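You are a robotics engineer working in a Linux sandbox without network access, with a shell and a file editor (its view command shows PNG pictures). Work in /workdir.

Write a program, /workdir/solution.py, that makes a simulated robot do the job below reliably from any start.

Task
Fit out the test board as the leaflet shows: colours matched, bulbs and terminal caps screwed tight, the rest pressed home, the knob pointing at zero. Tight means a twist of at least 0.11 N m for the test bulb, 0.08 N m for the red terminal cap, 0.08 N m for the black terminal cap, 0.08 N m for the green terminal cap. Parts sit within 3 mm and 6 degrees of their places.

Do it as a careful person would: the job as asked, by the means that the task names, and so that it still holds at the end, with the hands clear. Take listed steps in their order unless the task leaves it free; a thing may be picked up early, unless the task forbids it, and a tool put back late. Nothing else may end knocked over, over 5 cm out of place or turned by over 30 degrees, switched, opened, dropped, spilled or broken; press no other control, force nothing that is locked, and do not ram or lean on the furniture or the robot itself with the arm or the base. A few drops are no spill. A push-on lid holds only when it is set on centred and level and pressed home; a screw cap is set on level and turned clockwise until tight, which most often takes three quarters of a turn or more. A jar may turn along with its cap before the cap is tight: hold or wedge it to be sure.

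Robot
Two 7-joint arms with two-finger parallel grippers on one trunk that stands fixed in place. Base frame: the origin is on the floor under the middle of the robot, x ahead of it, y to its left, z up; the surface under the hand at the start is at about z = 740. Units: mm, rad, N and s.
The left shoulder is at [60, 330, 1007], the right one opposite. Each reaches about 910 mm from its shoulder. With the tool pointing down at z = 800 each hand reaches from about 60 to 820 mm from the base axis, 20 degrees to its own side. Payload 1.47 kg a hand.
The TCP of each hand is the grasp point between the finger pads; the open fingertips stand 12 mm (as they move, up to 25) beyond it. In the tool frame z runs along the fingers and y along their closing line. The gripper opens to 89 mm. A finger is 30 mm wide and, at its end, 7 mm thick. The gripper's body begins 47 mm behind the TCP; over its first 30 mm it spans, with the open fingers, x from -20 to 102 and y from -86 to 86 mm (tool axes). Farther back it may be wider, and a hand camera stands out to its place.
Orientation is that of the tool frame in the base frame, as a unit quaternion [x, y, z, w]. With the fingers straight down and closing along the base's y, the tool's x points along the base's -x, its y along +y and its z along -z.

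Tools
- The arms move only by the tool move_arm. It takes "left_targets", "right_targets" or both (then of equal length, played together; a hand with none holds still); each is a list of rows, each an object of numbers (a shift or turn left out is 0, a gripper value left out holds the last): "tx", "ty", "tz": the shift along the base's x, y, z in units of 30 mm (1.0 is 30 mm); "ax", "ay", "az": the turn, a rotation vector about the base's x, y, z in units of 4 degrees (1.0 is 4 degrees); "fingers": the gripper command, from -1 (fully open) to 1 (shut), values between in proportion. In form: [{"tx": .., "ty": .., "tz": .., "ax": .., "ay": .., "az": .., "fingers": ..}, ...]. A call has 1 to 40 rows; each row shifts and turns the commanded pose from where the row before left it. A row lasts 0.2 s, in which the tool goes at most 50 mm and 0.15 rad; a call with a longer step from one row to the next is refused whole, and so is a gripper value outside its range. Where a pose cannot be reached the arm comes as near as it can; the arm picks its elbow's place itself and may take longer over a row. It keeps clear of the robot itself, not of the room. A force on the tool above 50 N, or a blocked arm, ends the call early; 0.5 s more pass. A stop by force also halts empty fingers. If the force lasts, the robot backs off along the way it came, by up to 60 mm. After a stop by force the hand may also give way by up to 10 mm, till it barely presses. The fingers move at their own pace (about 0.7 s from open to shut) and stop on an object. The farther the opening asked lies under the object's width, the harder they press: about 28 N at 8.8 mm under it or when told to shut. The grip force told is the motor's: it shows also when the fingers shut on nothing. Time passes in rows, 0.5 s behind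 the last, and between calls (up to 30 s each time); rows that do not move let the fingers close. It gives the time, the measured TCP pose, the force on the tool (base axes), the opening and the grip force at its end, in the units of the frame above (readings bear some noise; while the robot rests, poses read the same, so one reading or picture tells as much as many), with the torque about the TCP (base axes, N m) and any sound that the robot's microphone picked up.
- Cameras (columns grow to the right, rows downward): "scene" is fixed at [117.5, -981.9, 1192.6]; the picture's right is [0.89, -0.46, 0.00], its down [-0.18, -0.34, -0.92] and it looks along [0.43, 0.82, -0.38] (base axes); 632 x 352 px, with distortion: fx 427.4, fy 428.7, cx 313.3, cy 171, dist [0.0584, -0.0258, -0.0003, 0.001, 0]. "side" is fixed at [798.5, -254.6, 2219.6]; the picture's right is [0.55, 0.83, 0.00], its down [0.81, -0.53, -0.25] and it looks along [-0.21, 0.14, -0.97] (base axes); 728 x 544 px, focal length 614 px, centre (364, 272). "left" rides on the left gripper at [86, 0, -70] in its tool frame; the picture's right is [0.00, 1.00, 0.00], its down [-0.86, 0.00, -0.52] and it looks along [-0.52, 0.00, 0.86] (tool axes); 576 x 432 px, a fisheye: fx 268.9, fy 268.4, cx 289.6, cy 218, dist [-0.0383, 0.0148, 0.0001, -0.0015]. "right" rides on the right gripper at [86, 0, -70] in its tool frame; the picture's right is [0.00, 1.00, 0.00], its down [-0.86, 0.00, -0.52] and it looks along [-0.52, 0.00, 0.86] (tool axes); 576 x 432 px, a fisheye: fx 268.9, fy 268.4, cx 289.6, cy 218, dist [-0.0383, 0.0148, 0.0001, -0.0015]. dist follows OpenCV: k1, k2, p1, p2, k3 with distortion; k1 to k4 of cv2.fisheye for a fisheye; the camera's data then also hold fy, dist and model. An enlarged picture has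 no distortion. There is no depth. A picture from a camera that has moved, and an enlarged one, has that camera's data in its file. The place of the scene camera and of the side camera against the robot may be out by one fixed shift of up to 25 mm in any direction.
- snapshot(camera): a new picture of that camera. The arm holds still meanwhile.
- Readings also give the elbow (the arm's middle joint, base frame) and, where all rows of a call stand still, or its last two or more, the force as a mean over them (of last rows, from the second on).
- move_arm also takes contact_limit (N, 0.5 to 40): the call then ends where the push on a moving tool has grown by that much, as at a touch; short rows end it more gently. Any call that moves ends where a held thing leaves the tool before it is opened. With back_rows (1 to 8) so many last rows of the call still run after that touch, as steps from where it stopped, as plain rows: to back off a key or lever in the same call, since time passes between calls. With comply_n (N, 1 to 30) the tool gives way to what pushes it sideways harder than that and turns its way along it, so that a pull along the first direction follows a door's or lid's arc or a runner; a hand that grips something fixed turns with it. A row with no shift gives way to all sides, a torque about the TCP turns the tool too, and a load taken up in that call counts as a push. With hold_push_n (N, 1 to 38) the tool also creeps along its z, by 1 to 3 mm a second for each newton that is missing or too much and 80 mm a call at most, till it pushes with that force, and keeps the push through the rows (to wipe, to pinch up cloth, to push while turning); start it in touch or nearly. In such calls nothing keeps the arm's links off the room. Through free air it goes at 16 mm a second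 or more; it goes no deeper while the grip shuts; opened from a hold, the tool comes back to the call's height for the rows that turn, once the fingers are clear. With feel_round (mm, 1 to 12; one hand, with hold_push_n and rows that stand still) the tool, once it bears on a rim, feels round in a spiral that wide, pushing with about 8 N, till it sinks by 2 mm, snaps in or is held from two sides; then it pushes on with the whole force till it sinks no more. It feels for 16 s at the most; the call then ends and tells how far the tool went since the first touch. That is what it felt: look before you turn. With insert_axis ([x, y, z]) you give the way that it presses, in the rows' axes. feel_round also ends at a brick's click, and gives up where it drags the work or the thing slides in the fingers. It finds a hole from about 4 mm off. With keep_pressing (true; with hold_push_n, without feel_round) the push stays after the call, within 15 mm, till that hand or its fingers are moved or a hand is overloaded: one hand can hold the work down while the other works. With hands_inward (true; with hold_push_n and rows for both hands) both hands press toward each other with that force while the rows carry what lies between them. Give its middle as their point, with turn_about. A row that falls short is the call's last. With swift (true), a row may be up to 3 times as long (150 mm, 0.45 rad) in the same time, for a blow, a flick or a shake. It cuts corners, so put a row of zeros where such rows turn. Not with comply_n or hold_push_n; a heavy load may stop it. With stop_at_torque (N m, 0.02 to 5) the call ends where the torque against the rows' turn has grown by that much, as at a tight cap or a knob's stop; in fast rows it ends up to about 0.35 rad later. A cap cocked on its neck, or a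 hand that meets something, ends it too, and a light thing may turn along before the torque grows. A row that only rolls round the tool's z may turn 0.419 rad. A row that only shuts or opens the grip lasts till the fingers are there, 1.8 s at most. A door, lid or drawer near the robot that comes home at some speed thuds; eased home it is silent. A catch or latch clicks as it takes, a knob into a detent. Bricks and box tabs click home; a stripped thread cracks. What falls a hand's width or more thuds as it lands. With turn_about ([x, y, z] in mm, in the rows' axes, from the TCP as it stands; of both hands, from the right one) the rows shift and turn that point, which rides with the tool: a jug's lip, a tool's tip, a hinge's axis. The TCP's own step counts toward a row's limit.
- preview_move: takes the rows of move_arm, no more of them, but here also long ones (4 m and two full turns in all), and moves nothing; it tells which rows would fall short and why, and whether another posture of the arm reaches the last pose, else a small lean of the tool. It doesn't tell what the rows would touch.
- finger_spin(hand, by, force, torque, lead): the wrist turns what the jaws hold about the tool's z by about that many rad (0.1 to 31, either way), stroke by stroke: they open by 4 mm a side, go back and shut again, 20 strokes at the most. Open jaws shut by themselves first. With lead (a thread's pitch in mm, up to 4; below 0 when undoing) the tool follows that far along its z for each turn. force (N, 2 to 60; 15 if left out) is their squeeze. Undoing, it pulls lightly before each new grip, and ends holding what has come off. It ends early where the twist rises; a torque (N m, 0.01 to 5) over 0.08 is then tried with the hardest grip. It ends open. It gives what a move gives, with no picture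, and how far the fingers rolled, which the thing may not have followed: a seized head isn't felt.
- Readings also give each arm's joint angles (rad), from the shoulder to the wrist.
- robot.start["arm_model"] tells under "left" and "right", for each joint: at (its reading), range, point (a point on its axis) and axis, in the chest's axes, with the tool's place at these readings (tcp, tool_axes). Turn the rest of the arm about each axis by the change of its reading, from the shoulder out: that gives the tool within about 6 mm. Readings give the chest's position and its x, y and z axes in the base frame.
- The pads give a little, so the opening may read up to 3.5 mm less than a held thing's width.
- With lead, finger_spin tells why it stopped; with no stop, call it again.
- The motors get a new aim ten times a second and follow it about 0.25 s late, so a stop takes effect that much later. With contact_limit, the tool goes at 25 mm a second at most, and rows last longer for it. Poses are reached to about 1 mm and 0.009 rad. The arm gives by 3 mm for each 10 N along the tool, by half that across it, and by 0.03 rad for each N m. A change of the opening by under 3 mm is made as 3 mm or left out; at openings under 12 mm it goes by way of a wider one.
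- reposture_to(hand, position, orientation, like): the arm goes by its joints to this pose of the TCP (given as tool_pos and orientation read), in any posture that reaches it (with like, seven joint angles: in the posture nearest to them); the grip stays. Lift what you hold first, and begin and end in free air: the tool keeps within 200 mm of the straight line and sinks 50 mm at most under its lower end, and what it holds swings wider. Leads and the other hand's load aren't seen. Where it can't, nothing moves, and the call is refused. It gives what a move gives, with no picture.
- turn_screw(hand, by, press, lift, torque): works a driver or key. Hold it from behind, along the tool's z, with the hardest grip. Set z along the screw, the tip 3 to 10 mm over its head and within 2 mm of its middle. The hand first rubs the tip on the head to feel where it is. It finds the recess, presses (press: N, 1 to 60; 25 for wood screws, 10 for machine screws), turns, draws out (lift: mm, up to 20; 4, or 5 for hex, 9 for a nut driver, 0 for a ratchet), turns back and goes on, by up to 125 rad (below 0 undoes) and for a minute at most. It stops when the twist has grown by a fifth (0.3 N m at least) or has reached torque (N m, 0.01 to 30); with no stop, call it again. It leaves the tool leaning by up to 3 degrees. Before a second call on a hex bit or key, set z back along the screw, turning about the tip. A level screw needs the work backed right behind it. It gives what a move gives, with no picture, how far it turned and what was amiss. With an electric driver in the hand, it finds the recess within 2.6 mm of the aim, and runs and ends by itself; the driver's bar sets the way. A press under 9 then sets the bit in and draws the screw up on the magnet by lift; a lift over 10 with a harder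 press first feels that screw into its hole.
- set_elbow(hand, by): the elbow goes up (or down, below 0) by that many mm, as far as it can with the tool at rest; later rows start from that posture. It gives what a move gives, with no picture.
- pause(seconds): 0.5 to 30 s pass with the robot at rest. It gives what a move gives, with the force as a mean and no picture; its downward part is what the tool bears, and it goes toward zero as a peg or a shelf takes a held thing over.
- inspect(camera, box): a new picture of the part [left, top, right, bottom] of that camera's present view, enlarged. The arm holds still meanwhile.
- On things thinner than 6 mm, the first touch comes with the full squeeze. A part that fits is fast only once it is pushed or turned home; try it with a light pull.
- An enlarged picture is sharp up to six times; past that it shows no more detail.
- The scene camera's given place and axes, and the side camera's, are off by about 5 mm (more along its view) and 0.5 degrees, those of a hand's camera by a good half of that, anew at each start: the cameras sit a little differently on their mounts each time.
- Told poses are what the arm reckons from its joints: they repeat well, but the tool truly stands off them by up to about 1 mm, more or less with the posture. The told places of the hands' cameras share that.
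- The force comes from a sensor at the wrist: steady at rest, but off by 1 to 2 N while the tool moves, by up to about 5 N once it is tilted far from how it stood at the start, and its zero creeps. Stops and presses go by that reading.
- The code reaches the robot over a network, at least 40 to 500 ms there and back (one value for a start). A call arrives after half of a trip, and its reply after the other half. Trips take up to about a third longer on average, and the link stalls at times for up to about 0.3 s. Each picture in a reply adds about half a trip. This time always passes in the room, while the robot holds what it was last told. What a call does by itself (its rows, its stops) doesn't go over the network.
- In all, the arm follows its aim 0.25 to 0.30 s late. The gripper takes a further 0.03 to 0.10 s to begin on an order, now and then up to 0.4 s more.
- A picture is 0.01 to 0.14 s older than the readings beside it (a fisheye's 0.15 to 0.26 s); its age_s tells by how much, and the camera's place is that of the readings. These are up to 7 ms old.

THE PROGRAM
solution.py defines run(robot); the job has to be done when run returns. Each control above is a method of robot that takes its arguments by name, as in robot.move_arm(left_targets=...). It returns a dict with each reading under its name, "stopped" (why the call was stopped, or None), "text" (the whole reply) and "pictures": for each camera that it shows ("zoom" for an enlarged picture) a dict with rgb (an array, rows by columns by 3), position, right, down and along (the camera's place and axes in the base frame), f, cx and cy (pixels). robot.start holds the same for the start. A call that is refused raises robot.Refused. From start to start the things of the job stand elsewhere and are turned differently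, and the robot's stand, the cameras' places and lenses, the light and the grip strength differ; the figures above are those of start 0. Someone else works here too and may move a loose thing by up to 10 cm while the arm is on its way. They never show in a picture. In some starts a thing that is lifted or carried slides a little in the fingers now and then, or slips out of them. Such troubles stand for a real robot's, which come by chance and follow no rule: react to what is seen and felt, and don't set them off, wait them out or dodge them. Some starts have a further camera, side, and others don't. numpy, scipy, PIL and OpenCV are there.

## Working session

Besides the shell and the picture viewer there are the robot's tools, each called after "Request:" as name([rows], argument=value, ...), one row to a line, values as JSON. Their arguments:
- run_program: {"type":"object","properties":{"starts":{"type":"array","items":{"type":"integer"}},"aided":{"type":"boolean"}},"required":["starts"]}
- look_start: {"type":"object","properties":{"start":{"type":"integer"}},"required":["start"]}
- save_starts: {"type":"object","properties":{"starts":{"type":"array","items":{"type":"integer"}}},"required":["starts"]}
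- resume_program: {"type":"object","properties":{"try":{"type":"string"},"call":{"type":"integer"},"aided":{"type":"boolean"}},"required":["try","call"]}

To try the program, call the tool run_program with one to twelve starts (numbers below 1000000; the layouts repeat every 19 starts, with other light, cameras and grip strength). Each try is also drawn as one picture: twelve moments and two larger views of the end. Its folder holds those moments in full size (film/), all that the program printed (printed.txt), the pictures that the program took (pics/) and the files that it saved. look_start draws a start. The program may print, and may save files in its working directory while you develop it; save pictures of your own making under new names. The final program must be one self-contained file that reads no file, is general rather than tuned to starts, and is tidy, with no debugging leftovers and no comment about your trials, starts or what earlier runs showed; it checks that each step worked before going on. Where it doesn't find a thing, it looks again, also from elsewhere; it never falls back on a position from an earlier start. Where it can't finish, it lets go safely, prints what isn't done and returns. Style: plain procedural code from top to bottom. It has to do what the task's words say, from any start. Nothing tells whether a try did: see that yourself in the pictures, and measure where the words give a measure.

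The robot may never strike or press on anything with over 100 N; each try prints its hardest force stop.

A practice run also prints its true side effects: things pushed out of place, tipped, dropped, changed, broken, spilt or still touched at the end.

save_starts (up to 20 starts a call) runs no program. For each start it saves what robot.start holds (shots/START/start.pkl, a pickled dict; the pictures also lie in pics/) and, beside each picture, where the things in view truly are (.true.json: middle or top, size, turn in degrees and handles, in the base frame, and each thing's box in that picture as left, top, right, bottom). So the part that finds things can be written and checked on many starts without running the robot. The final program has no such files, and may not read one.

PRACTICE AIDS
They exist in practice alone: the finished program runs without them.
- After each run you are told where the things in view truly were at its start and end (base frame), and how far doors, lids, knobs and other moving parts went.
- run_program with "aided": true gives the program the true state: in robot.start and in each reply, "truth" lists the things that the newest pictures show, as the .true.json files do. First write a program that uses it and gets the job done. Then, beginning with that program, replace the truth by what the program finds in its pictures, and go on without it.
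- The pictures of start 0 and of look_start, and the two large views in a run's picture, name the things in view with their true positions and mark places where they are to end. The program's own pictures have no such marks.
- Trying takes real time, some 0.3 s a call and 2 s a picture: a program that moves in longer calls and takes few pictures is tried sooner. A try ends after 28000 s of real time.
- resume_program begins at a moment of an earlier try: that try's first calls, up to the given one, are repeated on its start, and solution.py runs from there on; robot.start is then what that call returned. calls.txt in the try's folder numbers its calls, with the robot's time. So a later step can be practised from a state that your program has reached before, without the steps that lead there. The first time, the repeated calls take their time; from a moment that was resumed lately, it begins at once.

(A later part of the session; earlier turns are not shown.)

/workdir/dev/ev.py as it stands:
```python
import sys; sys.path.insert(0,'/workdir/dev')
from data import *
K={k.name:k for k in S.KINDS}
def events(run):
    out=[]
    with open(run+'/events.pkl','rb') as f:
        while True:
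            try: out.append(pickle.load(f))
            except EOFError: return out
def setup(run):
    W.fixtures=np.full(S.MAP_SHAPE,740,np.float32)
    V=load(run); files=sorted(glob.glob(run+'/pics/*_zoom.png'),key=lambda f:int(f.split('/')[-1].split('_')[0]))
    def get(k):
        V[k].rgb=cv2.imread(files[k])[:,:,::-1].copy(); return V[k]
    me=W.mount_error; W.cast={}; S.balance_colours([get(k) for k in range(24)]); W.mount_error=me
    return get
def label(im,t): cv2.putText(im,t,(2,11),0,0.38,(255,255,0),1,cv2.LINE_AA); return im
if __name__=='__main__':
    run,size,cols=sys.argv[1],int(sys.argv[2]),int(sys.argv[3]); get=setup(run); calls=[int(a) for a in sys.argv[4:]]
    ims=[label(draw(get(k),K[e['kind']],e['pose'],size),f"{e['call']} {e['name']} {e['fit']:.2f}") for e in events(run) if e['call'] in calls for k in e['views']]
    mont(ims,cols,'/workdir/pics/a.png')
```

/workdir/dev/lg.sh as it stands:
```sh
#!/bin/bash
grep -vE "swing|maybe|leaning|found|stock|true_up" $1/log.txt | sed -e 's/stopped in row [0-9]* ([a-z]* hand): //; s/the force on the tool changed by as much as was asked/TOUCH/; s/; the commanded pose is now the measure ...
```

```bash
cd /workdir && cat dev/src/f_fit.py && cat dev/src/b_shapes.py && cat dev/e8.py
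```

```text
# ---------------------------------------------------------------- fitting a part's edges to pictures

PROFILE_STEP = 0.2
ROLLS = np.arange(-90, 90, 2)


def hidden(points, camera, body):
    """Which points a convex solid hides from a camera, all in the solid's frame."""
    height = points @ body.planes[:, :3].T + body.planes[:, 3] + 0.05
    rate = (camera - points) @ body.planes[:, :3].T + 1e-9
    crossing = -height / rate
    return np.where(rate < 0, crossing, 0).max(1) < np.where(rate > 0, crossing, 1).min(1)


def in_plain_view(points, view):
    """Which points are surely not hidden by a fixture."""
    rays = points + np.arange(0, 45, 3)[:, None, None] * (unit(eye(view)[:3, 3] - points) - 0.2 * Z)
    return (rays[..., 2] > world.fixtures[cells(rays)] - 2).all(0)


def visible_edges(kind, place, view):
    """The numbers of the edge samples that a view shows, and which of those lie on a solid's outline."""
    edges, camera = kind.edges, eye(view)[:3, 3]
    local = apply(inverse(place), camera)
    facing = np.einsum("nfk,nk->nf", edges.faces, local - edges.points) > 0
    rim = facing[:, 0] != facing[:, 1]
    crease = facing.all(1) & ((edges.faces[:, 0] * edges.faces[:, 1]).sum(1) < 0.75) & (kind.family != "lens")
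    chosen = np.flatnonzero(rim | crease)
    chosen = chosen[in_plain_view(apply(place, edges.points[chosen]), view)]
    for number, body in enumerate(kind.solids):
        chosen = chosen[(edges.solid[chosen] == number) | ~hidden(edges.points[chosen], local, body)]
    for hand_pose, width in view.hands.values():
        if np.linalg.norm(hand_pose[:3, 3] - place[:3, 3]) < 200:
            for body in finger_solids(width):
                points = apply(inverse(hand_pose) @ place, edges.points[chosen])
                chosen = chosen[~hidden(points, apply(inverse(hand_pose), camera), body)]
    pixels = project(view, apply(place, edges.points[chosen]))
    chosen = chosen[((pixels > 4) & (pixels < np.array(view.rgb.shape[1::-1]) - 5)).all(1)]
    return chosen, rim[chosen]


def edge_profiles(kind, place, view, axes, reach):
    """For each visible edge sample: how it moves across its edge for small moves about the axes,
    how much the picture looks like that edge at each distance across, and its weight."""
    chosen, rim = visible_edges(kind, place, view)
    count = int(reach / PROFILE_STEP)
    if len(chosen) < 5:
        return np.zeros((0, 6)), np.zeros((0, 2 * count + 1)), np.zeros(0)
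    edges = kind.edges
    points = apply(place, edges.points[chosen])
    pixels = project(view, points)
    scale = view.f / apply(inverse(eye(view)), points)[:, 2:]
    along = project(view, apply(place, edges.points[chosen] + edges.along[chosen])) - pixels
    weight = edges.length[chosen] * np.minimum(np.linalg.norm(along / scale, axis=1), 1)
    along = unit(along)
    across = along[:, ::-1] * [1, -1]
    outward = project(view, apply(place, edges.points[chosen] + edges.faces[chosen].sum(1))) - pixels
    across *= np.where((across * outward).sum(1, keepdims=True) < 0, -1, 1)
    moves = [project(view, apply(axes @ small_move(change) @ inverse(axes), points)) - pixels for change in np.eye(6)]
    slopes = np.einsum("jnk,nk->nj", moves, across / scale)

    blur = max(0.2 * float(np.median(scale)), 0.8)
    smooth = cv2.GaussianBlur(np.float32(view.rgb), (0, 0), blur)
    line = pixels[:, None] + PROFILE_STEP * np.arange(-count, count + 1)[:, None] * (scale * across)[:, None]

    def tone_at(offset):
        where = np.float32(line + offset[:, None])
        return tones(view, cv2.remap(smooth, where, None, cv2.INTER_LINEAR, borderMode=cv2.BORDER_REPLICATE))

    sharp, skew = (np.linalg.norm((tone_at(blur * way) - tone_at(-blur * way)) * [1.5, 1.5, 1], axis=-1)
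                   for way in (across, along))
    crest = sharp / (cv2.dilate(sharp, np.ones((1, 7))) + 1e-6)
    score = crest ** 2 * sharp ** 2 / (sharp ** 2 + 2 * skew ** 2 + 0.07 ** 2)
    tone = tone_at(0 * across)
    step_out = np.r_[np.ones(7), 0, -np.ones(7)][None] / 14
    for number, body in enumerate(kind.solids):
        own = rim & (edges.solid[chosen] == number)
        if own.any():
            score[own] += cv2.filter2D(np.float64(likeness(tone[own], body.colour)), -1, step_out)
        if body.colour != kind.colour:
            weight[own] *= 1.5
    return slopes, score, weight


def refine(kind, place, sights, axes, spread):
    """The pose near this one whose edges fit the pictures best, and how well they fit.

    Each sight is a view and the pose, in that view, of the frame in which place and axes are given.
    The spread tells how far the pose may be off along and about the axes, in mm and degrees.
    """
    random = np.random.default_rng(0)
    spread, total, fit, most = np.array(spread, float), np.zeros(6), 0.0, 0.0
    for share in (1, 0.5, 0.2) if sights else ():
        reach = min(2.5 * share * (spread[:3].max() + spread[3:].max() / 3), 12) + 2
        slopes, score, weight = (np.concatenate(a) for a in zip(*(
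            edge_profiles(kind, base @ place, view, base @ axes, reach) for view, base in sights)))
        if weight.sum() < 15:
            return place, 0.0
        most = max(most, weight.sum())  # a pose gains nothing by hiding its edges
        weight, rows = weight / most, np.arange(len(weight))
        mean, scatter = np.zeros(6), np.diag(spread * share)
        for softness in (0.6, 0.5, 0.4, 0.3, 0.3, 0.2, 0.2, 0.15):
            soft = cv2.GaussianBlur(score, (21, 1), softness * (0.5 + share) / PROFILE_STEP)
            trials = mean + random.standard_normal((900 if softness == 0.6 else 250, 6)) @ scatter.T
            columns = np.clip((trials @ slopes.T / PROFILE_STEP + soft.shape[1] / 2).astype(int), 0, soft.shape[1] - 1)
            fits_of_trials = soft[rows, columns] @ weight
            best = np.argsort(0.008 * (((total + trials) / spread) ** 2).sum(1) - fits_of_trials)[:25]
            scatter = np.linalg.cholesky(1.3 * np.cov(trials[best].T) + np.diag((0.01 * spread) ** 2))
            mean, fit = trials[best[:12]].mean(0), fits_of_trials[best[:12]].mean()
        place, total = axes @ small_move(mean) @ inverse(axes) @ place, total + mean
    return place, float(fit)


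def pin_scores(kind, place, view):
    """For each of the ROLLS of a capacitor: how much a view shows thin things just where its pins would be."""
    foot = apply(place, -4 * Z)
    zoom = 4 * apply(inverse(eye(view)), foot)[2] / view.f
    corner = project(view, foot) * zoom - 64
    crop = cv2.warpAffine(view.rgb, np.column_stack([zoom * np.eye(2), -corner]), (128, 128), borderMode=cv2.BORDER_REPLICATE)
    crop = cv2.GaussianBlur(crop, (0, 0), 0.8)
    odd = np.linalg.norm(tones(view, crop) - tones(view, cv2.medianBlur(crop, 35)), axis=-1)
    odd = np.float32(odd / (odd + 0.12))
    behind, scores = apply(inverse(place), eye(view)[:3, 3])[2] > 0, []
    for roll in ROLLS:
        body, *two_pins = (project(view, apply(place @ turn(Z, roll), s.points)) * zoom - corner - 4 for s in kind.solids)
        mask = paint(paint(np.zeros((120, 120), np.float32), two_pins[0], 1), two_pins[1], 1)
        if behind:
            paint(mask, body, 0)
        pattern = mask - cv2.GaussianBlur(mask, (0, 0), 6)
        scores.append((cv2.matchTemplate(odd, pattern, cv2.TM_CCORR).max() - 0.04 * mask.sum()) / 16)
    return np.array(scores)


def find_pins(kind, place, views, doubt=np.inf):
    """A capacitor's pose rolled, and turned end for end if need be, so that its pins are where the views show them.

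    The doubt tells by about how many degrees its roll may be off.
    """
    ends = [place, end_for_end(kind, place)]
    scores = np.array([sum((pin_scores(kind, end, view) for view in views), 0 * ROLLS) for end in ends])
    end, roll = np.unravel_index((scores + [[1], [0]] - (ROLLS / doubt) ** 2).argmax(), scores.shape)
    log("    pins", scores.max(1), ROLLS[scores[0].argmax()], ROLLS[roll])  #DBG
    return ends[end] @ turn(Z, ROLLS[roll])


def end_for_end(kind, place):
    return place @ shift(kind.top * Z) @ turn(X, 180)


def bore_score(kind, place, view):
    """By how much a view's brightness changes across the edge of a part's bore, less a half of what a bore gives."""
    if unit(apply(inverse(place), eye(view)[:3, 3]))[2] > -0.3:
        return 0.0
    rings = lathe([(0.8, 0), (1.25, 0)]) * (5.6 if kind.family == "lens" else 3.2)
    pixels = np.float32(project(view, apply(place, rings))).reshape(2, -1, 2)
    smooth = cv2.blur(np.float32(view.rgb), (3, 3))
    inner, outer = tones(view, cv2.remap(smooth, pixels, None, cv2.INTER_LINEAR, borderMode=cv2.BORDER_REPLICATE))[..., 2]
    return np.percentile(outer - inner if kind.family == "lens" else np.abs(outer - inner), 70) - 0.16


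def find_bore(kind, place, views):
    """A small part's pose, turned end for end if the views show its bore at the other end."""
    return max((place, end_for_end(kind, place)), key=lambda end: sum(bore_score(kind, end, view) for view in views))


def aim_pointer(place, view):
    """The knob's pose turned about its axis so that its x follows the thin white line on its top."""
    x, y = np.mgrid[-20:20.1:0.2, -20:20.1:0.2]
    top = np.stack([x, y, np.full(x.shape, KNOB.top)], -1)
    grey = cv2.remap(np.float32(view.rgb.mean(2)), np.float32(project(view, apply(place, top))), None, cv2.INTER_LINEAR)
    thin = cv2.morphologyEx(grey, cv2.MORPH_TOPHAT, np.ones((25, 25))) * (np.hypot(x, y) < 14.5)
    labels = cv2.connectedComponents(np.uint8(thin >= np.percentile(thin[np.hypot(x, y) < 10], 98) / 2))[1]
    line = top[labels == np.bincount(labels[np.hypot(x, y) < 10])[1:].argmax() + 1]
    along = np.linalg.eigh(np.cov(line.T))[1][:, -1]
    return place @ frame(along * np.sign(along @ line.mean(0)), Z)


# ---------------------------------------------------------------- shapes, made of convex solids

def solid(points, colour=None):
    """The convex hull of the points, with its planes and its edges and the two faces at each."""
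    points = np.asarray(points, float)
    hull = ConvexHull(points)
    ends, faces = [], []
    for face, (corners, neighbours) in enumerate(zip(hull.simplices, hull.neighbors)):
        for k, neighbour in enumerate(neighbours):
            normals = hull.equations[[face, neighbour], :3]
            if face < neighbour and normals[0] @ normals[1] < 0.9999:
                ends.append(points[np.delete(corners, k)])
                faces.append(normals)
    return SimpleNamespace(points=points[hull.vertices], planes=np.unique(hull.equations.round(4), axis=0),
                           triangles=points[hull.simplices], ends=np.array(ends), faces=np.array(faces),
                           colour=colour)


def box(x, y, z):
    return np.array(list(product(x, y, z)), float)


def lathe(profile, y=0.0, sides=24):
    """Points of a round body about an axis along z; the profile lists radius and height."""
    return np.array([r * heading(360 * k / sides) + [0, y, z] for r, z in profile for k in range(sides)])


def surface(solids, spacing):
    """Points all over the solids, about that far apart."""
    points = []
    for a, b, c in np.vstack([s.triangles for s in solids]):
        count = int(max(np.linalg.norm(b - a), np.linalg.norm(c - a), np.linalg.norm(c - b)) / spacing) + 2
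        i, j = np.triu_indices(count)
        points.append(a + np.outer(i, b - c) / (count - 1) + np.outer(j, c - a) / (count - 1))
    points = np.vstack(points)
    return points[np.unique((points / spacing).round(), axis=0, return_index=True)[1]]


def tip(width):
    """How far the fingertips stand beyond the TCP at this opening."""
    return np.sqrt(55 ** 2 - (width / 2 - 9) ** 2) - 29.9


@lru_cache(None)
def finger_solids(width):
    inner, end = width / 2, tip(width)
    knuckle, level = 50 + 0.41 * width, -32 - 0.41 * width
    link = [(inner + 2, end - 40), (inner + 18, end - 42), (knuckle, level), (knuckle, level - 18), (15, -70)]
    finger = [box((-15, 15), (inner, inner + 7.5), (end - 40, end)),
              box((-8, 8), (inner + 7, inner + 13), (end - 42, end - 10)),
              np.array([(x, y, z) for x in (-13, 13) for y, z in link])]
    return [solid(points * [1, side, 1]) for points in finger for side in (1, -1)]


PALM = [solid(np.vstack([box((-21, 30), (-53, 53), (-47, -75)), lathe([(42, -120), (42, -160)], sides=8)])),
        solid(box((-57, -28), (-14, 14), (-78, -122))),
        solid(np.vstack([box((70, 112), (-17, 17), (-64, -100)), box((30, 40), (-17, 17), (-110, -150))]))]

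PALM_POINTS = surface(PALM, 8.0)


@lru_cache(None)
def pad_points(width):
    return surface(finger_solids(width)[:4], 2.5)


@lru_cache(None)
def hand_points(width):
    """The hand's surface in the tool frame: dense at the fingers, sparser behind them."""
    return np.vstack([pad_points(width), surface(finger_solids(width)[4:], 6.0), PALM_POINTS])


def edge_samples(solids):
    """Points about a millimetre apart on all edges, with direction, the faces beside them and their solid."""
    rows = []
    for number, body in enumerate(solids):
        for (a, b), faces in zip(body.ends, body.faces):
            length = np.linalg.norm(b - a)
            count = max(round(length), 1)
            rows += [np.r_[a + (b - a) * (k + 0.5) / count, unit(b - a), faces.ravel(), length / count, number]
                     for k in range(count)]
    rows = np.array(rows)
    return SimpleNamespace(points=rows[:, :3], along=rows[:, 3:6], faces=rows[:, 6:12].reshape(-1, 2, 3),
                           length=rows[:, 12], solid=rows[:, 13].astype(int))


# ---------------------------------------------------------------- the parts and the board
# A part's z runs up its axis from the face that meets its seat; its pins lie along its y.

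def make_kind(name, family, solids, shank, hold, rim, waists, rests=(90,)):
    """Heights on the axis: a hand that passes the part on keeps under shank, one that sets it in comes down to
    hold, one that only moves it takes a waist. At rim above its seat it may first meet it.
    The rests are the tilts of its axis at which it can stay on the table."""
    corners = np.vstack([s.points for s in solids])
    low, high = corners.min(0), corners.max(0)
    return SimpleNamespace(name=name, family=family, solids=solids, colour=solids[0].colour, corners=corners,
                           points=surface(solids, 1.8), edges=edge_samples(solids), rests=rests,
                           shank=shank, hold=hold, rim=rim, waists=waists, round=family not in ("fuse", "link"),
                           small=high[2] < 20, bottom=low[2], top=high[2], middle=(low + high) / 2,
                           radius=np.linalg.norm(corners - (low + high) / 2, axis=1).max())


def pins(radius, length, spacing, colour):
    profile = [(0.45 * radius, -length), (radius, radius - length), (radius, 1)]
    return [solid(lathe(profile, y, 10), colour) for y in (-spacing, spacing)]


def arc(centre, radius, height, first=0, step=14):
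    """The profile of a dome about a point on the axis, from that many degrees above its widest part."""
    return [(radius * np.cos(a), centre + height * np.sin(a)) for a in np.radians(np.arange(first, 90.1, step))]


def slab(x, y, z, rounding):
    """A box about the z axis with rounded edges."""
    core = box((rounding - x, x - rounding), (rounding - y, y - rounding), (z[0] + rounding, z[1] - rounding))
    ball = lathe(arc(0, rounding, rounding, -90, 30), sides=12)
    return np.unique((core[:, None] + ball).reshape(-1, 3).round(6), axis=0)


FUSE = make_kind("fuse", "fuse",
                 [solid(slab(12, 27, (0, 9), 1.8), "white"), solid(slab(7, 21, (6, 24), 3), "white")]
                 + [solid(box((-0.75, 0.75), (y - 4, y + 4), (-12, 1)), "brass") for y in (-15, 15)],
                 shank=9, hold=11, rim=12, waists=[4.5], rests=[108])
BULB = make_kind("bulb", "bulb",
                 [solid(lathe(arc(51.8, 22.7, 22.9, -42) + [(12.5, 28)]), "white"),
                  solid(lathe([(13, 23), (14, 31)]), "white"), solid(lathe([(4, 0), (13, 4.5), (13, 24)]), "metal")],
                 shank=22, hold=44, rim=21, waists=[52, 10], rests=[79])
LINK = make_kind("link", "link", [solid(slab(6, 14.5, (0, 22), 3), "black")] + pins(2, 12, 9.5, "metal"),
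                 shank=9, hold=4, rim=12, waists=[11, 6, 16])
CAPACITORS = [make_kind(colour + " capacitor", "capacitor",
                        [solid(lathe([(r - 0.5, 0), (r, 0.8), (r, top - 1.2), (r - 1.2, top)]), colour)]
                        + pins(1.5, 9, 6, "brass"), shank=top - 26, hold=top - 24, rim=9, waists=[top / 2, 9, top - 9])
              for colour, r, top in (("black", 12.5, 46), ("yellow", 13.5, 50), ("blue", 15, 52), ("red", 16, 56))]
KNOB = make_kind("knob", "knob", [solid(lathe([(16, 0), (16, 17.2), (13.8, 18.8)]), "black")],
                 shank=7, hold=4, rim=10.5, waists=[9], rests=[90, 0, 180])
LENSES = [make_kind(colour + " lens", "lens", [solid(lathe([(8.5, 0)] + arc(11.2, 8.5, 5)), colour)],
                    shank=4, hold=2.5, rim=8.3, waists=[5], rests=[90, 0, 180, 147]) for colour in ("orange", "green")]
CAPS = [make_kind(colour + " terminal cap", "cap", [solid(lathe([(9.4, 0), (9.4, 15.5), (8.6, 18)]), colour)],
                  shank=7, hold=5, rim=11.5, waists=[9], rests=[90, 0, 180]) for colour in ("red", "black", "green")]
KINDS = [FUSE, BULB, *CAPACITORS, LINK, KNOB, *LENSES, *CAPS]

# The board's frame lies in the middle of its face, x away from the robot.
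BOARD_HEIGHT = 32.0
COLUMNS = (148, 92, 36, -20)
LINK_HOLES = {"OUT": -77.5, "IN": -58.5}

# The leaflet's steps in their order: the kind of part and its pose on the board.
STEPS = ([(FUSE, shift([72, y, 18]) @ turn(Z, 90)) for y in (-90, -145)]
         + [(BULB, shift([74, y, 6.5])) for y in (140, 60)]
         + [(kind, shift([6, y, 14.1])) for kind, y in zip(CAPACITORS, COLUMNS)]
         + [(LINK, shift([LINK_HOLES[way], y, 16.4]) @ turn(Z, 90)) for way, y in zip(("OUT", "IN", "IN", "OUT"), COLUMNS)]
         + [(KNOB, shift([-8, -94, 4.5]))]
         + [(kind, shift([x, -156, 3])) for kind, x in zip(LENSES, (12, -26))]
         + [(kind, shift([-74, y, 10])) for kind, y in zip(CAPS, (-72, -116, -160))])

HOLES = np.array([(x, y, 16.45) for x in (-49, -68, -87) for y in COLUMNS]
                 + [(6, y + side, 14.15) for side in (-6, 6) for y in COLUMNS])

# The board and what stands on it, each body with its colour.
BOARD_BODIES = ([("cream", box((-114, 114), (-184, 184), (-BOARD_HEIGHT, 0)))]
                + [(colour, box((50, 98), (-44, 4), (0, 12))) for colour in ("black", "white")]
                + [("white", box((-11, 11), (183 * side, 207 * side), (-BOARD_HEIGHT, -26))) for side in (-1, 1)]
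                + [("white", box((-96, -40), (y - 9, y + 9), (0, 16))) for y in COLUMNS]
                + [("white", box((42, 102), (y - 15, y + 15), (0, 18))) for y in (-90, -145)]
                + [(colour, lathe([(radius, 0), (radius, height)], y) + x * X) for colour, x, y, radius, height in
                   [("black", 6, y, 17, 14) for y in COLUMNS]
                   + [(colour, 74, y, r, 27.5) for y in (140, 60) for colour, r in (("white", 22), ("orange", 15))]
                   + [("white", -8, -94, 4, 15), ("white", 12, -156, 6, 11.5), ("white", -26, -156, 6, 11.5)]
                   + [(kind.colour, *seat[:2, 3], *size) for kind, seat in STEPS for size in
                      {"capacitor": [(22, 0.1)], "lens": [(13, 0.1)], "cap": [(11, 10), (3, 21.5)]}.get(kind.family, ())]])

def run(robot):
    begin(robot)
    take_stock(get_bearings())
    world.survey_due = bool(missing_kinds())
    persist(make_safe)
    hands_clear()
    map_fixtures(survey())
```

```bash
cd /workdir && bash dev/lg.sh runs/039_start109 | grep -vE "bore|examine|cl5" | tail -50 | cut -c1-220
```

```text
[149 329] grip black capacitor left 1 fit 0.58 foot moved [1.47 0. 0.58] turned [-0. -4.85 -0. ] 
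[149 329] PUT black capacitor left [351.92 -76.65 787.33] z [ 0. 0. -1.]
[151 331] grip black capacitor left 1 fit 0.62 foot moved [1.46 0. 0.3 ] turned [-0. -5.1 0. ] 
[152 335] left {cl4} [345.6 -67.7 792.1] F [-0.1, -0.3, 0.9] w 25.00 TOUCH
[153 336] left {cl4} [345.6 -67.6 792.1] F [0.0, -0.1, 0.7] w 25.00 TOUCH
[154 337] left {cl4} [345.8 -67.9 792.1] F [0.0, -0.2, 0.4] w 25.00 TOUCH
[155 338] left {cl4} [345.9 -68.1 792.1] F [-0.3, -0.4, 0.6] w 25.00 TOUCH
[156 340] SETBACK something is in the way of the black capacitor 
[157 340] grip black capacitor left 1 fit 0.58 foot moved [1.6 0. 0.42] turned [-0. -5.14 -0. ] 
[157 340] PUT black capacitor left [ 351.5 -244.91 787.33] z [ 0. -0. -1.]
[159 343] grip black capacitor left 1 fit 0.63 foot moved [1.41 0. 0.65] turned [-0. -5.02 0. ] 
[160 347] left {cl4} [ 346.3 -234.4 791.8] F [0.4, -0.3, 0.6] w 25.00 TOUCH
[161 348] left {cl4} [ 346.4 -234.3 791.8] F [0.3, 0.0, 0.8] w 25.00 TOUCH
[162 350] left {cl4} [ 346.3 -234.1 791.7] F [0.1, 0.1, 0.2] w 25.00 TOUCH
[163 351] left {cl4} [ 346.3 -232.8 791.9] F [0.3, -0.2, 0.9] w 25.00 TOUCH
[164 353] SETBACK something is in the way of the black capacitor 
[165 353] grip black capacitor left 1 fit 0.60 foot moved [1.7 0. 0.54] turned [-0. -5.26 -0. ] 
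[165 353] PUT black capacitor left [ 393.55 -300.88 787.33] z [ 0. -0. -1.]
[167 355] grip black capacitor left 1 fit 0.67 foot moved [1.51 0. 0.45] turned [-0. -4.99 -0. ] 
[168 359] left {cl4} [ 388. -291.3 791.8] F [0.6, 0.1, 0.7] w 25.00 TOUCH
[169 360] left {cl4} [ 387.4 -290.6 791.9] F [0.1, -0.2, 0.6] w 25.00 TOUCH
[170 362] left {cl4} [ 387.5 -290.5 791.9] F [0.4, -0.3, 0.6] w 25.00 TOUCH
[171 363] left {cl4} [ 387.7 -290.9 791.9] F [0.5, 0.0, 0.6] w 25.00 TOUCH
[172 365] SETBACK something is in the way of the black capacitor 
[173 365] grip black capacitor left 1 fit 0.68 foot moved [1.53 0. 0.42] turned [-0. -5.21 -0. ] 
[173 365] PUT black capacitor left [352.73 134.2 787.33] z [ 0. 0. -1.]
[175 368] grip black capacitor left 1 fit 0.58 foot moved [-0.34 -0. -0.2 ] turned [-0. 0.57 0. ] 
[176 372] left {cl4} [343.4 140.1 791.7] F [0.5, -0.5, 0.4] w 25.00 TOUCH
[177 373] left {cl4} [343.1 140.6 791.7] F [0.2, -0.3, 0.6] w 25.00 TOUCH
[178 374] left {cl4} [343.4 140.4 791.7] F [0.1, -0.1, 1.3] w 25.00 TOUCH
[179 376] left {cl4} [343.5 140.2 791.6] F [0.1, 0.1, 1.0] w 25.00 TOUCH
[182 380] right {} [ 363.4 -542.1 1007.1] F [0.1, -0.4, 0.1] w 88.90 heard: thud, thud
[188 386] pins [ 5.12 -1.16] 6 6
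[194 394] pins [ 3.69 -1.72] 6 6
[202 407] pins [ 5.26 -5.13] 2 2
[202 407] pins [-2.71 -4.62] 14 14
[202 407] pins [ 6.13 -3.69] 8 8
[202 407] pins [-2.82 0.06] 26 72
[202 407] pins [12.4 -1.86] 18 18
[202 407] pins [-1.8 12.41] -14 -74
[202 407] pins [12.87 -1.82] 6 6
[213 432] pins [ 3.67 -0.8 ] 6 6
[213 432] pins [ 9.56 -3.03] 6 6
[219 442] pins [ 6.17 -5.01] 6 6
[219 442] pins [ 6.79 -3.38] 8 8
[219 442] pins [13.27 -3.01] -6 -6
[231 468] pins [10.65 -3.24] 2 2
[231 468] pins [ 3.36 -1.3 ] 2 2
[231 468] pins [ 9.57 -2.73] 0 0
[281 546] table 296.00 994.00 -656.00 546.00 leaflet [ 737.26 -184. 760.78 232. ] racks [array([520.46, 309.04, 307.17, 208.24]), array([ 701.29, -334.82, 104.47, 139.06])]
```

```bash
cd /workdir && bash dev/lg.sh runs/039_start109 | grep -vE "bore|examine|cl5" | awk -F'[][ ]' '$2>=120 && $2<=149' | cut -c1-220; OMP_NUM_THREADS=1 python3 dev/ev.py runs/039_start109 500 3 139 140 141 149; ls runs/039_start109
```

```text
[121 269] rocked [660.3 317.6 807.5] [ -1.2 1.2 -18. ] [532.6 290.4 784. ] [-0.6 0.3 32. ]
[128 289] rocked [663.2 316.4 817.1] [ 0.4 -0.4 -0.2] [541.2 285.9 783.6] [10.2 1.2 30.4]
[131 297] PASS black capacitor left axial
[139 312] pins [ 5.54 -2.07] -58 0
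[139 312] grip black capacitor left 2 fit 0.62 foot moved [ 13.82 0.2 -68.55] turned [173.28 36.84 15.42] SLID
[139 312] SETBACK the black capacitor is not held as it should be 
[140 312] grip black capacitor left 1 fit 0.78 foot moved [-1.53 0. 0.9 ] turned [0. 1.39 0. ] 
[140 312] PUT black capacitor left [352.16 -6.46 787.33] z [ 0. 0. -1.]
[143 320] grip black capacitor left 1 fit 0.58 foot moved [ 1.35 -0. 0.66] turned [-0. -4.73 -0. ] 
[144 323] left {cl4} [344.4 2.1 791.8] F [-0.1, 0.2, 1.0] w 25.00 TOUCH
[145 325] left {cl4} [344.6 2. 791.8] F [0.1, 0.4, 0.9] w 25.00 TOUCH
[146 326] left {cl4} [345.2 1.7 791.9] F [-0.3, 0.5, 0.7] w 25.00 TOUCH
[147 327] left {cl4} [344.6 2.4 791.8] F [0.2, 0.3, 0.2] w 25.00 TOUCH
[148 329] SETBACK something is in the way of the black capacitor 
[149 329] grip black capacitor left 1 fit 0.58 foot moved [1.47 0. 0.58] turned [-0. -4.85 -0. ] 
[149 329] PUT black capacitor left [351.92 -76.65 787.33] z [ 0. 0. -1.]
calls.txt
events.pkl
film
film.png
log.txt
pics
printed.txt
solution.py
views.pkl
```

View /workdir/pics/a.png

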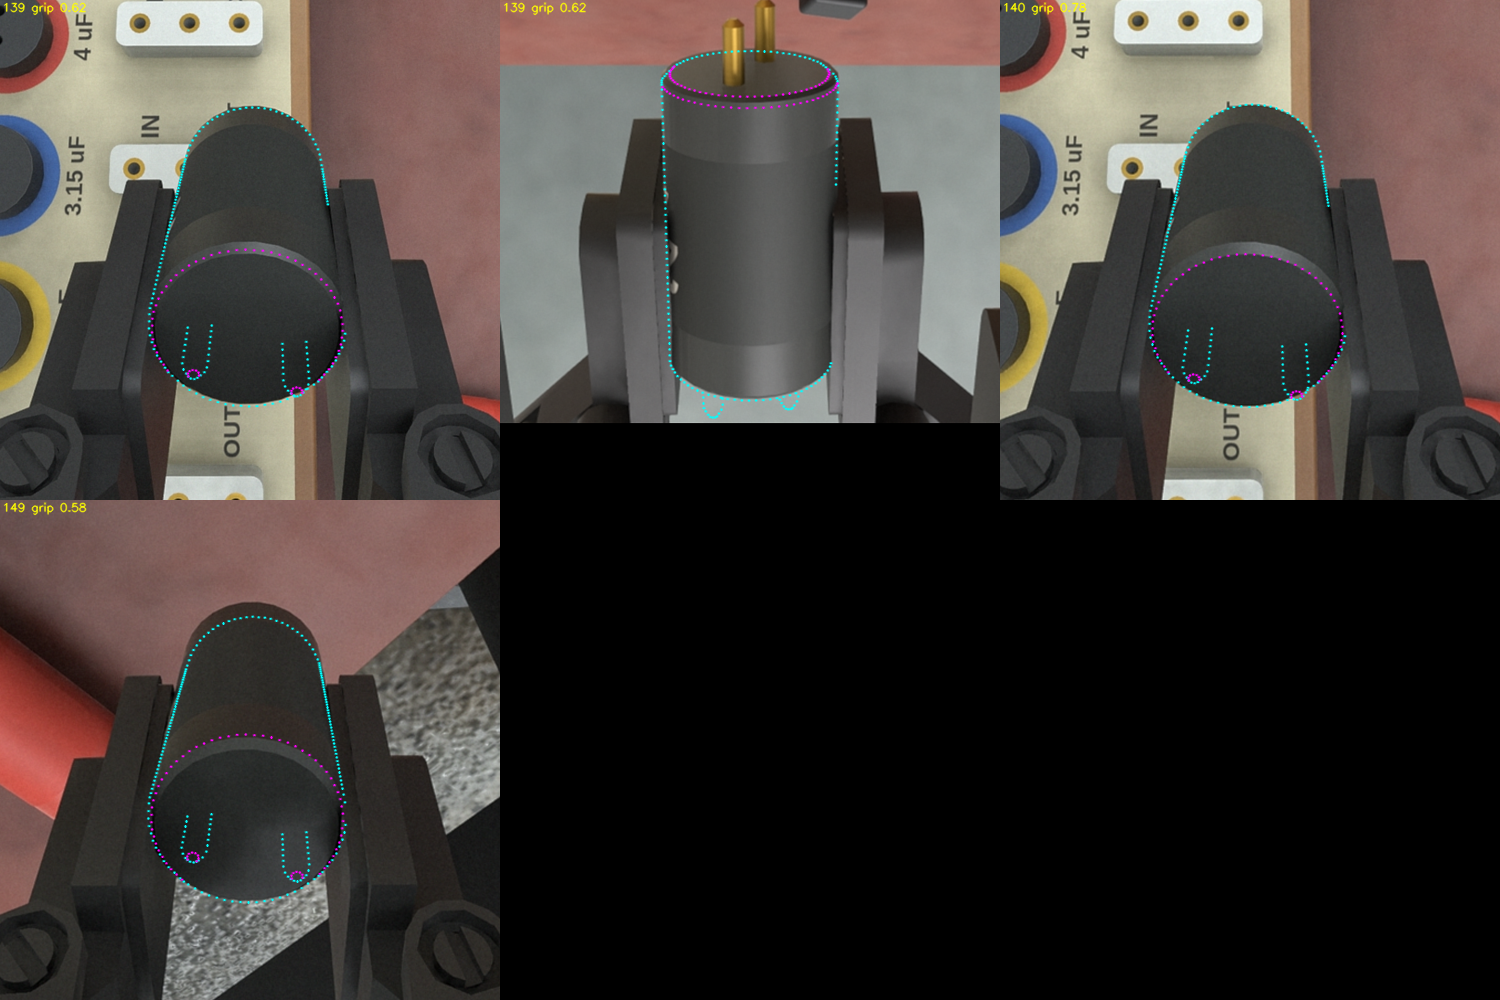

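```bash
cd /workdir && cat dev/src/g_find.py
```

```text
# ---------------------------------------------------------------- finding the loose parts

PATCH_STEP = 1.25
GOOD_FIT = 1.05


def cast_onto(view, points, level):
    """Where points appear on a level plane as seen from a view's camera."""
    camera = eye(view)[:3, 3]
    rays = points - camera
    return camera[:2] + rays[:, :2] * (camera[2] - level) / np.maximum(-rays[:, 2:], 15)


def shows(view, point, radius):
    """Whether a view takes in all that lies within a radius of a point."""
    pixels = project(view, point + radius * np.array([X, Y, -X, -Y]))
    return bool(((pixels > 0) & (pixels < view.rgb.shape[1::-1])).all())


def on_board(spot):
    return spot[2] > world.board[2, 3]


def evidence(view, spot, reach, known, sought):
    """The colours round a spot, seen from above, and where they tell nothing: off the table and at known bodies.

    For a spot on the board, only those of its bodies count that have the colour that is sought.
    """
    half = int((reach + 95) / PATCH_STEP)
    corner, shape = spot[:2] - half * PATCH_STEP, (2 * half + 1,) * 2
    rgb = overhead(view, view.rgb, corner, shape, PATCH_STEP, spot[2])
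    usable = paint(np.zeros(shape, np.uint8), (cast_onto(view, world.table_top, spot[2]) - corner)[:, ::-1] / PATCH_STEP, 1)
    bodies = [body for colour, body in world.clutter if colour == sought or not on_board(spot)]
    for hand, (place, width) in view.hands.items():
        bodies += [apply(place, body.points) for body in finger_solids(width) + PALM * (hand != view.hand)]
    for body in bodies + [apply(part.pose, part.kind.corners) for part in known]:
        paint(usable, (cast_onto(view, body, spot[2]) - corner)[:, ::-1] / PATCH_STEP, 0)
    usable = np.float32(cv2.erode(usable, np.ones((3, 3))) * np.isfinite(rgb[..., 0]))
    tone, doubt = tones(view, np.nan_to_num(rgb)), int(on_board(spot))

    @lru_cache(None)
    def like(colour):
        return np.float32(np.maximum((1 + doubt) * likeness(tone, colour) - doubt, -1) * usable)

    return SimpleNamespace(view=view, corner=corner, level=spot[2], usable=usable, colour=like)


def match(kind, place, patches_seen, reach):
    """Slides a part's silhouettes over the patches. Gives the best pose, its score in square mm of
    matching colour, that score's share of the area in view, and the share of the area that is in view."""
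    count = int(reach / PATCH_STEP)
    score, layers = np.zeros((2 * count + 1,) * 2, np.float32), []
    for patch in patches_seen:
        outlines = [(cast_onto(patch.view, apply(place, body.points), patch.level) - patch.corner) / PATCH_STEP
                    for body in kind.solids]
        low = np.maximum(np.vstack(outlines).min(0).astype(int), count)
        high = np.minimum(np.vstack(outlines).max(0).astype(int) + 2, len(patch.usable) - count)
        if (high - low).min() < 2:
            continue
        masks = {body.colour: np.zeros(high - low, np.float32) for body in kind.solids}
        for body, points in zip(kind.solids, outlines):
            paint(masks[body.colour], (points - low)[:, ::-1], 1)
        window = np.s_[low[0] - count:high[0] + count, low[1] - count:high[1] + count]
        for colour, mask in masks.items():
            colours = patch.colour(colour)[window]
            if colour != kind.colour:
                mask, colours = mask * (1 - masks[kind.colour]), np.maximum(colours, -0.3)
            score += cv2.matchTemplate(colours, mask, cv2.TM_CCORR)
            layers.append((patch.usable[window], mask))
    i, j = np.unravel_index(score.argmax(), score.shape)
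    in_view = sum((usable[i:i + len(mask), j:j + mask.shape[1]] * mask).sum() for usable, mask in layers)
    return SimpleNamespace(kind=kind, pose=shift(PATCH_STEP * np.array([i - count, j - count, 0])) @ place,
                           score=score.max() * PATCH_STEP ** 2 / len(patches_seen), share=score.max() / (in_view + 1),
                           in_view=in_view / (sum(mask.sum() for _, mask in layers) + 1))


def middle(part):
    return apply(part.pose, part.kind.middle)


def laid(kind, attitude, spot, level):
    """The pose of a part in this attitude, with its middle over a spot and its lowest point at a level."""
    lowest = apply(attitude, kind.corners)[:, 2].min()
    return shift([*(spot[:2] - apply(attitude, kind.middle)[:2]), level - lowest]) @ attitude


def rack_distance(spot):
    """How far a spot lies outside the nearest rack; below 0 within it."""
    return min([-cv2.pointPolygonTest(np.float32(rack[::2, :2]), spot[:2].tolist(), True) for rack in world.racks] + [99])


def levels_at(spot):
    """The heights over the table at which a part may rest at a spot."""
    if on_board(spot):
        return [BOARD_HEIGHT, BOARD_HEIGHT + 13]
    return [0] * bool(rack_distance(spot) > -25) + [RACK_HEIGHT] * bool(rack_distance(spot) < 10)


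def usual_poses(kind, spot):
    """The ways in which a part mostly stands or lies at a spot."""
    if kind.small:
        ways = [(np.eye(4), level) for level in levels_at(spot)]
    else:
        rolls = (0, 90) if kind.family == "capacitor" else (0,)
        ways = [(turn(Z, yaw) @ turn(Y, tilt) @ turn(Z, roll), level)
                for yaw, tilt, roll, level in product(range(0, 360, 15), kind.rests, rolls, levels_at(spot))]
        if not on_board(spot) and rack_distance(spot) < (45 if kind.family == "capacitor" else 15):
            yaws = (0,) if kind.round else range(0, 180, 15)
            ways += [(turn(Z, yaw), 4.5 if kind is BULB else RACK_HEIGHT + kind.bottom) for yaw in yaws]
    return [laid(kind, attitude, spot, world.table + level) for attitude, level in ways]


def tumbled_poses(kind, spot):
    """Poses of all attitudes at a spot, in coarse steps."""
    steps = product(range(0, 360, 30), range(0, 181, 30), (0,) if kind.round else (0, 45, 90, 135), levels_at(spot))
    return [laid(kind, turn(Z, yaw) @ turn(Y, tilt) @ turn(Z, roll), spot, world.table + level)
            for yaw, tilt, roll, level in steps if 0 < tilt < 180 or yaw < (1 if kind.round else 45)]


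def level_axes(part):
    """Axes through a part's middle: z up, x along the part if it lies."""
    return frame(part.pose[:3, 2] if abs(part.pose[2, 2]) < 0.9 else part.pose[:3, 0], Z, middle(part))


def settle(part, views, spread=(2, 2, 0.3, 0.5, 0.5, 6)):
    """A part's pose fitted to the views, and how well it fits."""
    kind, sights, axes = part.kind, [(view, np.eye(4)) for view in views], level_axes(part)
    place, fit = refine(kind, part.pose, sights, axes, spread)
    if kind.family == "capacitor":
        return refine(kind, find_pins(kind, place, views), sights, axes, (0.5, 0.5, 0.2, 0.5, 0.5, 1))
    if kind.small and (kind.family != "lens" or abs(place[2, 2]) > 0.95):
        place = find_bore(kind, place, views)
    return aim_pointer(place, views[0]) if kind is KNOB and place[2, 2] > 0.7 and views else place, fit


def examine(part, views):
    """Settles a part as it is, and a small one also in the other ways that it can rest, as those look much alike."""
    kind, corners, options = part.kind, apply(part.pose, part.kind.corners), [settle(part, views)]
    if not kind.small or options[0][1] < 0.3 or not any(in_plain_view(corners, view).mean() > 0.9 for view in views):
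        return options[0]
    for tilt in kind.rests:
        for yaw in range(0, 360, 24 if 0 < tilt < 180 else 360):
            place = laid(kind, turn(Z, yaw) @ turn(Y, tilt), middle(part), corners[:, 2].min())
            place, fit = settle(SimpleNamespace(kind=kind, pose=place), views)
            options.append((place, fit - 0.07))
    log("      examine", kind.name, np.array([fit for _, fit in options]))  #DBG
    merits = [fit + 0.3 * np.mean([np.clip(bore_score(kind, place, view), 0, 1) for view in views]) for place, fit in options]
    return settle(SimpleNamespace(kind=kind, pose=options[np.argmax(merits)][0]), views)


def plausibility(part):
    """1 for a part that rests on something; less if it hovers, pierces the table or is sunk into something."""
    points, body = apply(part.pose, part.kind.points), apply(part.pose, part.kind.solids[0].points)
    sunk = np.mean(body[:, 2] < world.fixtures[cells(body)] - 2.5) + 0.5 * (points[:, 2].min() < world.table - 3)
    return max(1 - sunk, 0.1) * (0.8 if free(points - 3 * Z, 2) else 1)


def check_leaning(part, views):
    """Takes a part as leaning on something if that fits the views clearly better."""
    if len(views) > 1 and not part.kind.small:
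        place, fit = settle(part, views, (3, 3, 4, 8, 10, 4))
        tilt = np.degrees(np.linalg.norm(place[:3, 2] - part.pose[:3, 2] if part.kind.round else twist(part.pose, place)))
        log("    leaning", part.kind.name, part.fit, fit, float(tilt), place[:3, 3] - part.pose[:3, 3])  #DBG
        if fit > part.fit + (0.08 if tilt > 3 else 0.25):
            part.pose, part.fit = place, fit


def views_of(views, spot, radius, most=3):
    """The views that show a spot most nearly from above."""
    showing = [view for view in views if shows(view, spot, radius)] or [view for view in views if shows(view, spot, 0)]
    return sorted(showing, key=lambda view: -unit(eye(view)[:3, 3] - spot)[2])[:most]


def gather(views, spot, reach, known, colour):
    return [evidence(view, spot, reach, known, colour) for view in views_of(views, spot, 30)]


def matches(kinds, poses, views, spot, reach, known):
    """Kinds and poses whose silhouettes match the colours round a spot, those that explain most first."""
    patches_seen, found = gather(views, spot, reach, known, kinds[0].colour), []
    near = (slice(int(85 / PATCH_STEP), -int(85 / PATCH_STEP)),) * 2
    if sum(np.maximum(patch.colour(kinds[0].colour)[near], 0).sum() for patch in patches_seen) > 40 * len(patches_seen):
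        for kind in kinds:
            rough = sorted((match(kind, place, patches_seen, reach) for place in poses(kind, spot)), key=lambda f: -f.score)
            found += [match(kind, f.pose, patches_seen, 5) for f in rough[:16]]
    return sorted((f for f in found if f.share > 0.35 and f.in_view > 0.35 and f.score > 90
                   and all(np.linalg.norm(middle(f) - middle(part)) > 15 for part in known)), key=lambda f: -f.score)


def polish(found, patches_seen):
    """A match turned and lifted in ever finer steps for as long as its silhouettes match better."""
    for size in (1, 1, 0.5, 0.5):
        for change in size * np.diag([0, 0, 5, 12, 12, 12])[2:]:
            axes = level_axes(found)
            trials = [axes @ small_move(way * change) @ inverse(axes) @ found.pose for way in (1, -1)]
            found = max([found] + [match(found.kind, place, patches_seen, 4) for place in trials], key=lambda f: f.score)
    return found


def alike(first, second):
    """Whether two matches are of the same kind and in much the same attitude."""
    return (first.kind is second.kind and first.pose[:3, 2] @ second.pose[:3, 2] > 0.85
            and (first.kind.round or abs(first.pose[:3, 0] @ second.pose[:3, 0]) > 0.6))


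def rivals(found):
    """The best few matches that differ from each other, of those that explain much the same as the first."""
    distinct = []
    for f in found:
        if (f.score > 0.65 * found[0].score and np.linalg.norm((middle(f) - middle(found[0]))[:2]) < found[0].kind.radius
                and not any(alike(f, other) for other in distinct)):
            distinct.append(f)
    return distinct[:5]


def explanations(kinds, views, spot, reach, known):
    """What the largest thing round a spot may be, as kinds with poses, the likeliest first.

    Tumbled poses are tried where no usual one fits well, and have to fit better.
    """
    found = matches(kinds, usual_poses, views, spot, reach, known)
    if found:
        spot, reach = np.r_[middle(found[0])[:2], spot[2]], found[0].kind.radius
        found = rivals(matches(kinds, usual_poses, views, spot, reach, known))
    for f in found:
        f.pose, f.fit = examine(f, views_of(views, middle(f), f.kind.radius))
    for f in sorted(found, key=lambda f: -f.fit * np.sqrt(f.score))[:1]:
        check_leaning(f, views_of(views, middle(f), f.kind.radius))
    if all(f.fit < GOOD_FIT for f in found) and len(views_of(views, spot, 30)) > 1:
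        for f in rivals(matches(kinds, tumbled_poses, views, spot, reach, known)):
            f = polish(f, gather(views, np.r_[middle(f)[:2], spot[2]], 20, known, f.kind.colour))
            for spread in ((2, 2, 3, 8, 8, 8), (1, 1, 1.5, 4, 4, 4)):
                f.pose, f.fit = settle(f, views_of(views, middle(f), f.kind.radius), spread)
            f.fit -= 0.15
            f.tumbled = True  #DBG
            found.append(f)
    for f in found:
        f.merit = f.fit * plausibility(f) * np.sqrt(f.score / max(other.score for other in found))
        log("    maybe", "T" * hasattr(f, "tumbled"), f.kind.name, middle(f), "axis", f.pose[:3, 2], "score", float(f.score), float(f.share), float(f.in_view), "fit", f.fit, "pl", float(plausibility(f)), "merit", float(f.merit))  #DBG
    return sorted(found, key=lambda f: -f.merit)


def spots_of(views, colour):
    """Where the views show a colour on the open table: spots, each with how far the colour reaches round it."""
    open_table = footprint(world.table_top) & (world.fixtures < world.table + RACK_HEIGHT + 1)
    images = [likeness(tones(view, view.rgb), colour) for view in views]
    mask = np.any([mosaic(views, images, world.table + level) > 0.2 for level in (10, 30, 55)], axis=0)
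    for patch in patches(opened(~opened(~mask, 3) & open_table, 4), 90):
        tiles = np.maximum(np.ceil(np.ptp(patch, axis=0) / 80), 1)
        tile_of = np.minimum((patch - patch.min(0)) // (np.ptp(patch, axis=0) / tiles + 0.01), tiles - 1) @ [100, 1]
        for points in (patch[tile_of == tile] for tile in np.unique(tile_of)):
            yield np.r_[(points.min(0) + points.max(0)) / 2, world.table + 12], np.ptp(points, axis=0).max() / 2 + 4


def detect(views, kinds, known):
    """The parts of these kinds, each kind as often as it is listed, that the views show besides the known ones.

    The board is searched only for what is not found on the table.
    """
    things, chosen = [], []
    board_spots = [(apply(world.board, [x, y, 12]), 64) for x in (-57, 57) for y in (-123, 0, 123)]
    for colour in sorted({kind.colour for kind in kinds}):
        wanted = [kind for kind in kinds if kind.colour == colour]
        sorts = [kind for kind in KINDS if any(kind is k for k in wanted)]
        for spot, reach in [*spots_of(views, colour), *board_spots]:
            for _ in range(3):
                if on_board(spot) and sum(t[0].kind.colour == colour and t[0].fit > 0.7 for t in things) >= len(wanted):
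                    break
                thing = explanations(sorts, views, spot, reach, known + [thing[0] for thing in things])
                if not thing or thing[0].fit < (0.65 if on_board(spot) else 0.45):
                    break
                things.append(thing)
    worth, best = np.zeros((len(things), len(kinds))), {}
    for (row, thing), (column, kind) in product(enumerate(things), enumerate(kinds)):
        best[row, column] = next((part for part in thing if part.kind is kind and part.fit > 0.45), None)
        if best[row, column] is not None:
            worth[row, column] = best[row, column].merit * np.sqrt(max(part.share for part in thing))
    for part in filter(None, (best[pair] for pair in zip(*linear_sum_assignment(-worth)))):
        chosen.append(SimpleNamespace(kind=part.kind, pose=part.pose, fit=part.fit, grip={}, done=False, setbacks=0))
        log("  found", part.kind.name, middle(part), "axis", part.pose[:3, 2], "share", float(part.share), "fit", part.fit)  #DBG
    return chosen
```

```bash
cd /workdir && for r in runs/034_start* runs/031_start*; do bash dev/lg.sh $r | grep -B1 -E "grip .*capacitor .* 2 fit" | grep pins | cut -c1-80; done | awk '{print $4,$5,$6,$7,$8,$9}' | column -c 200 | head -60
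```

```text
bash: column: command not found
```

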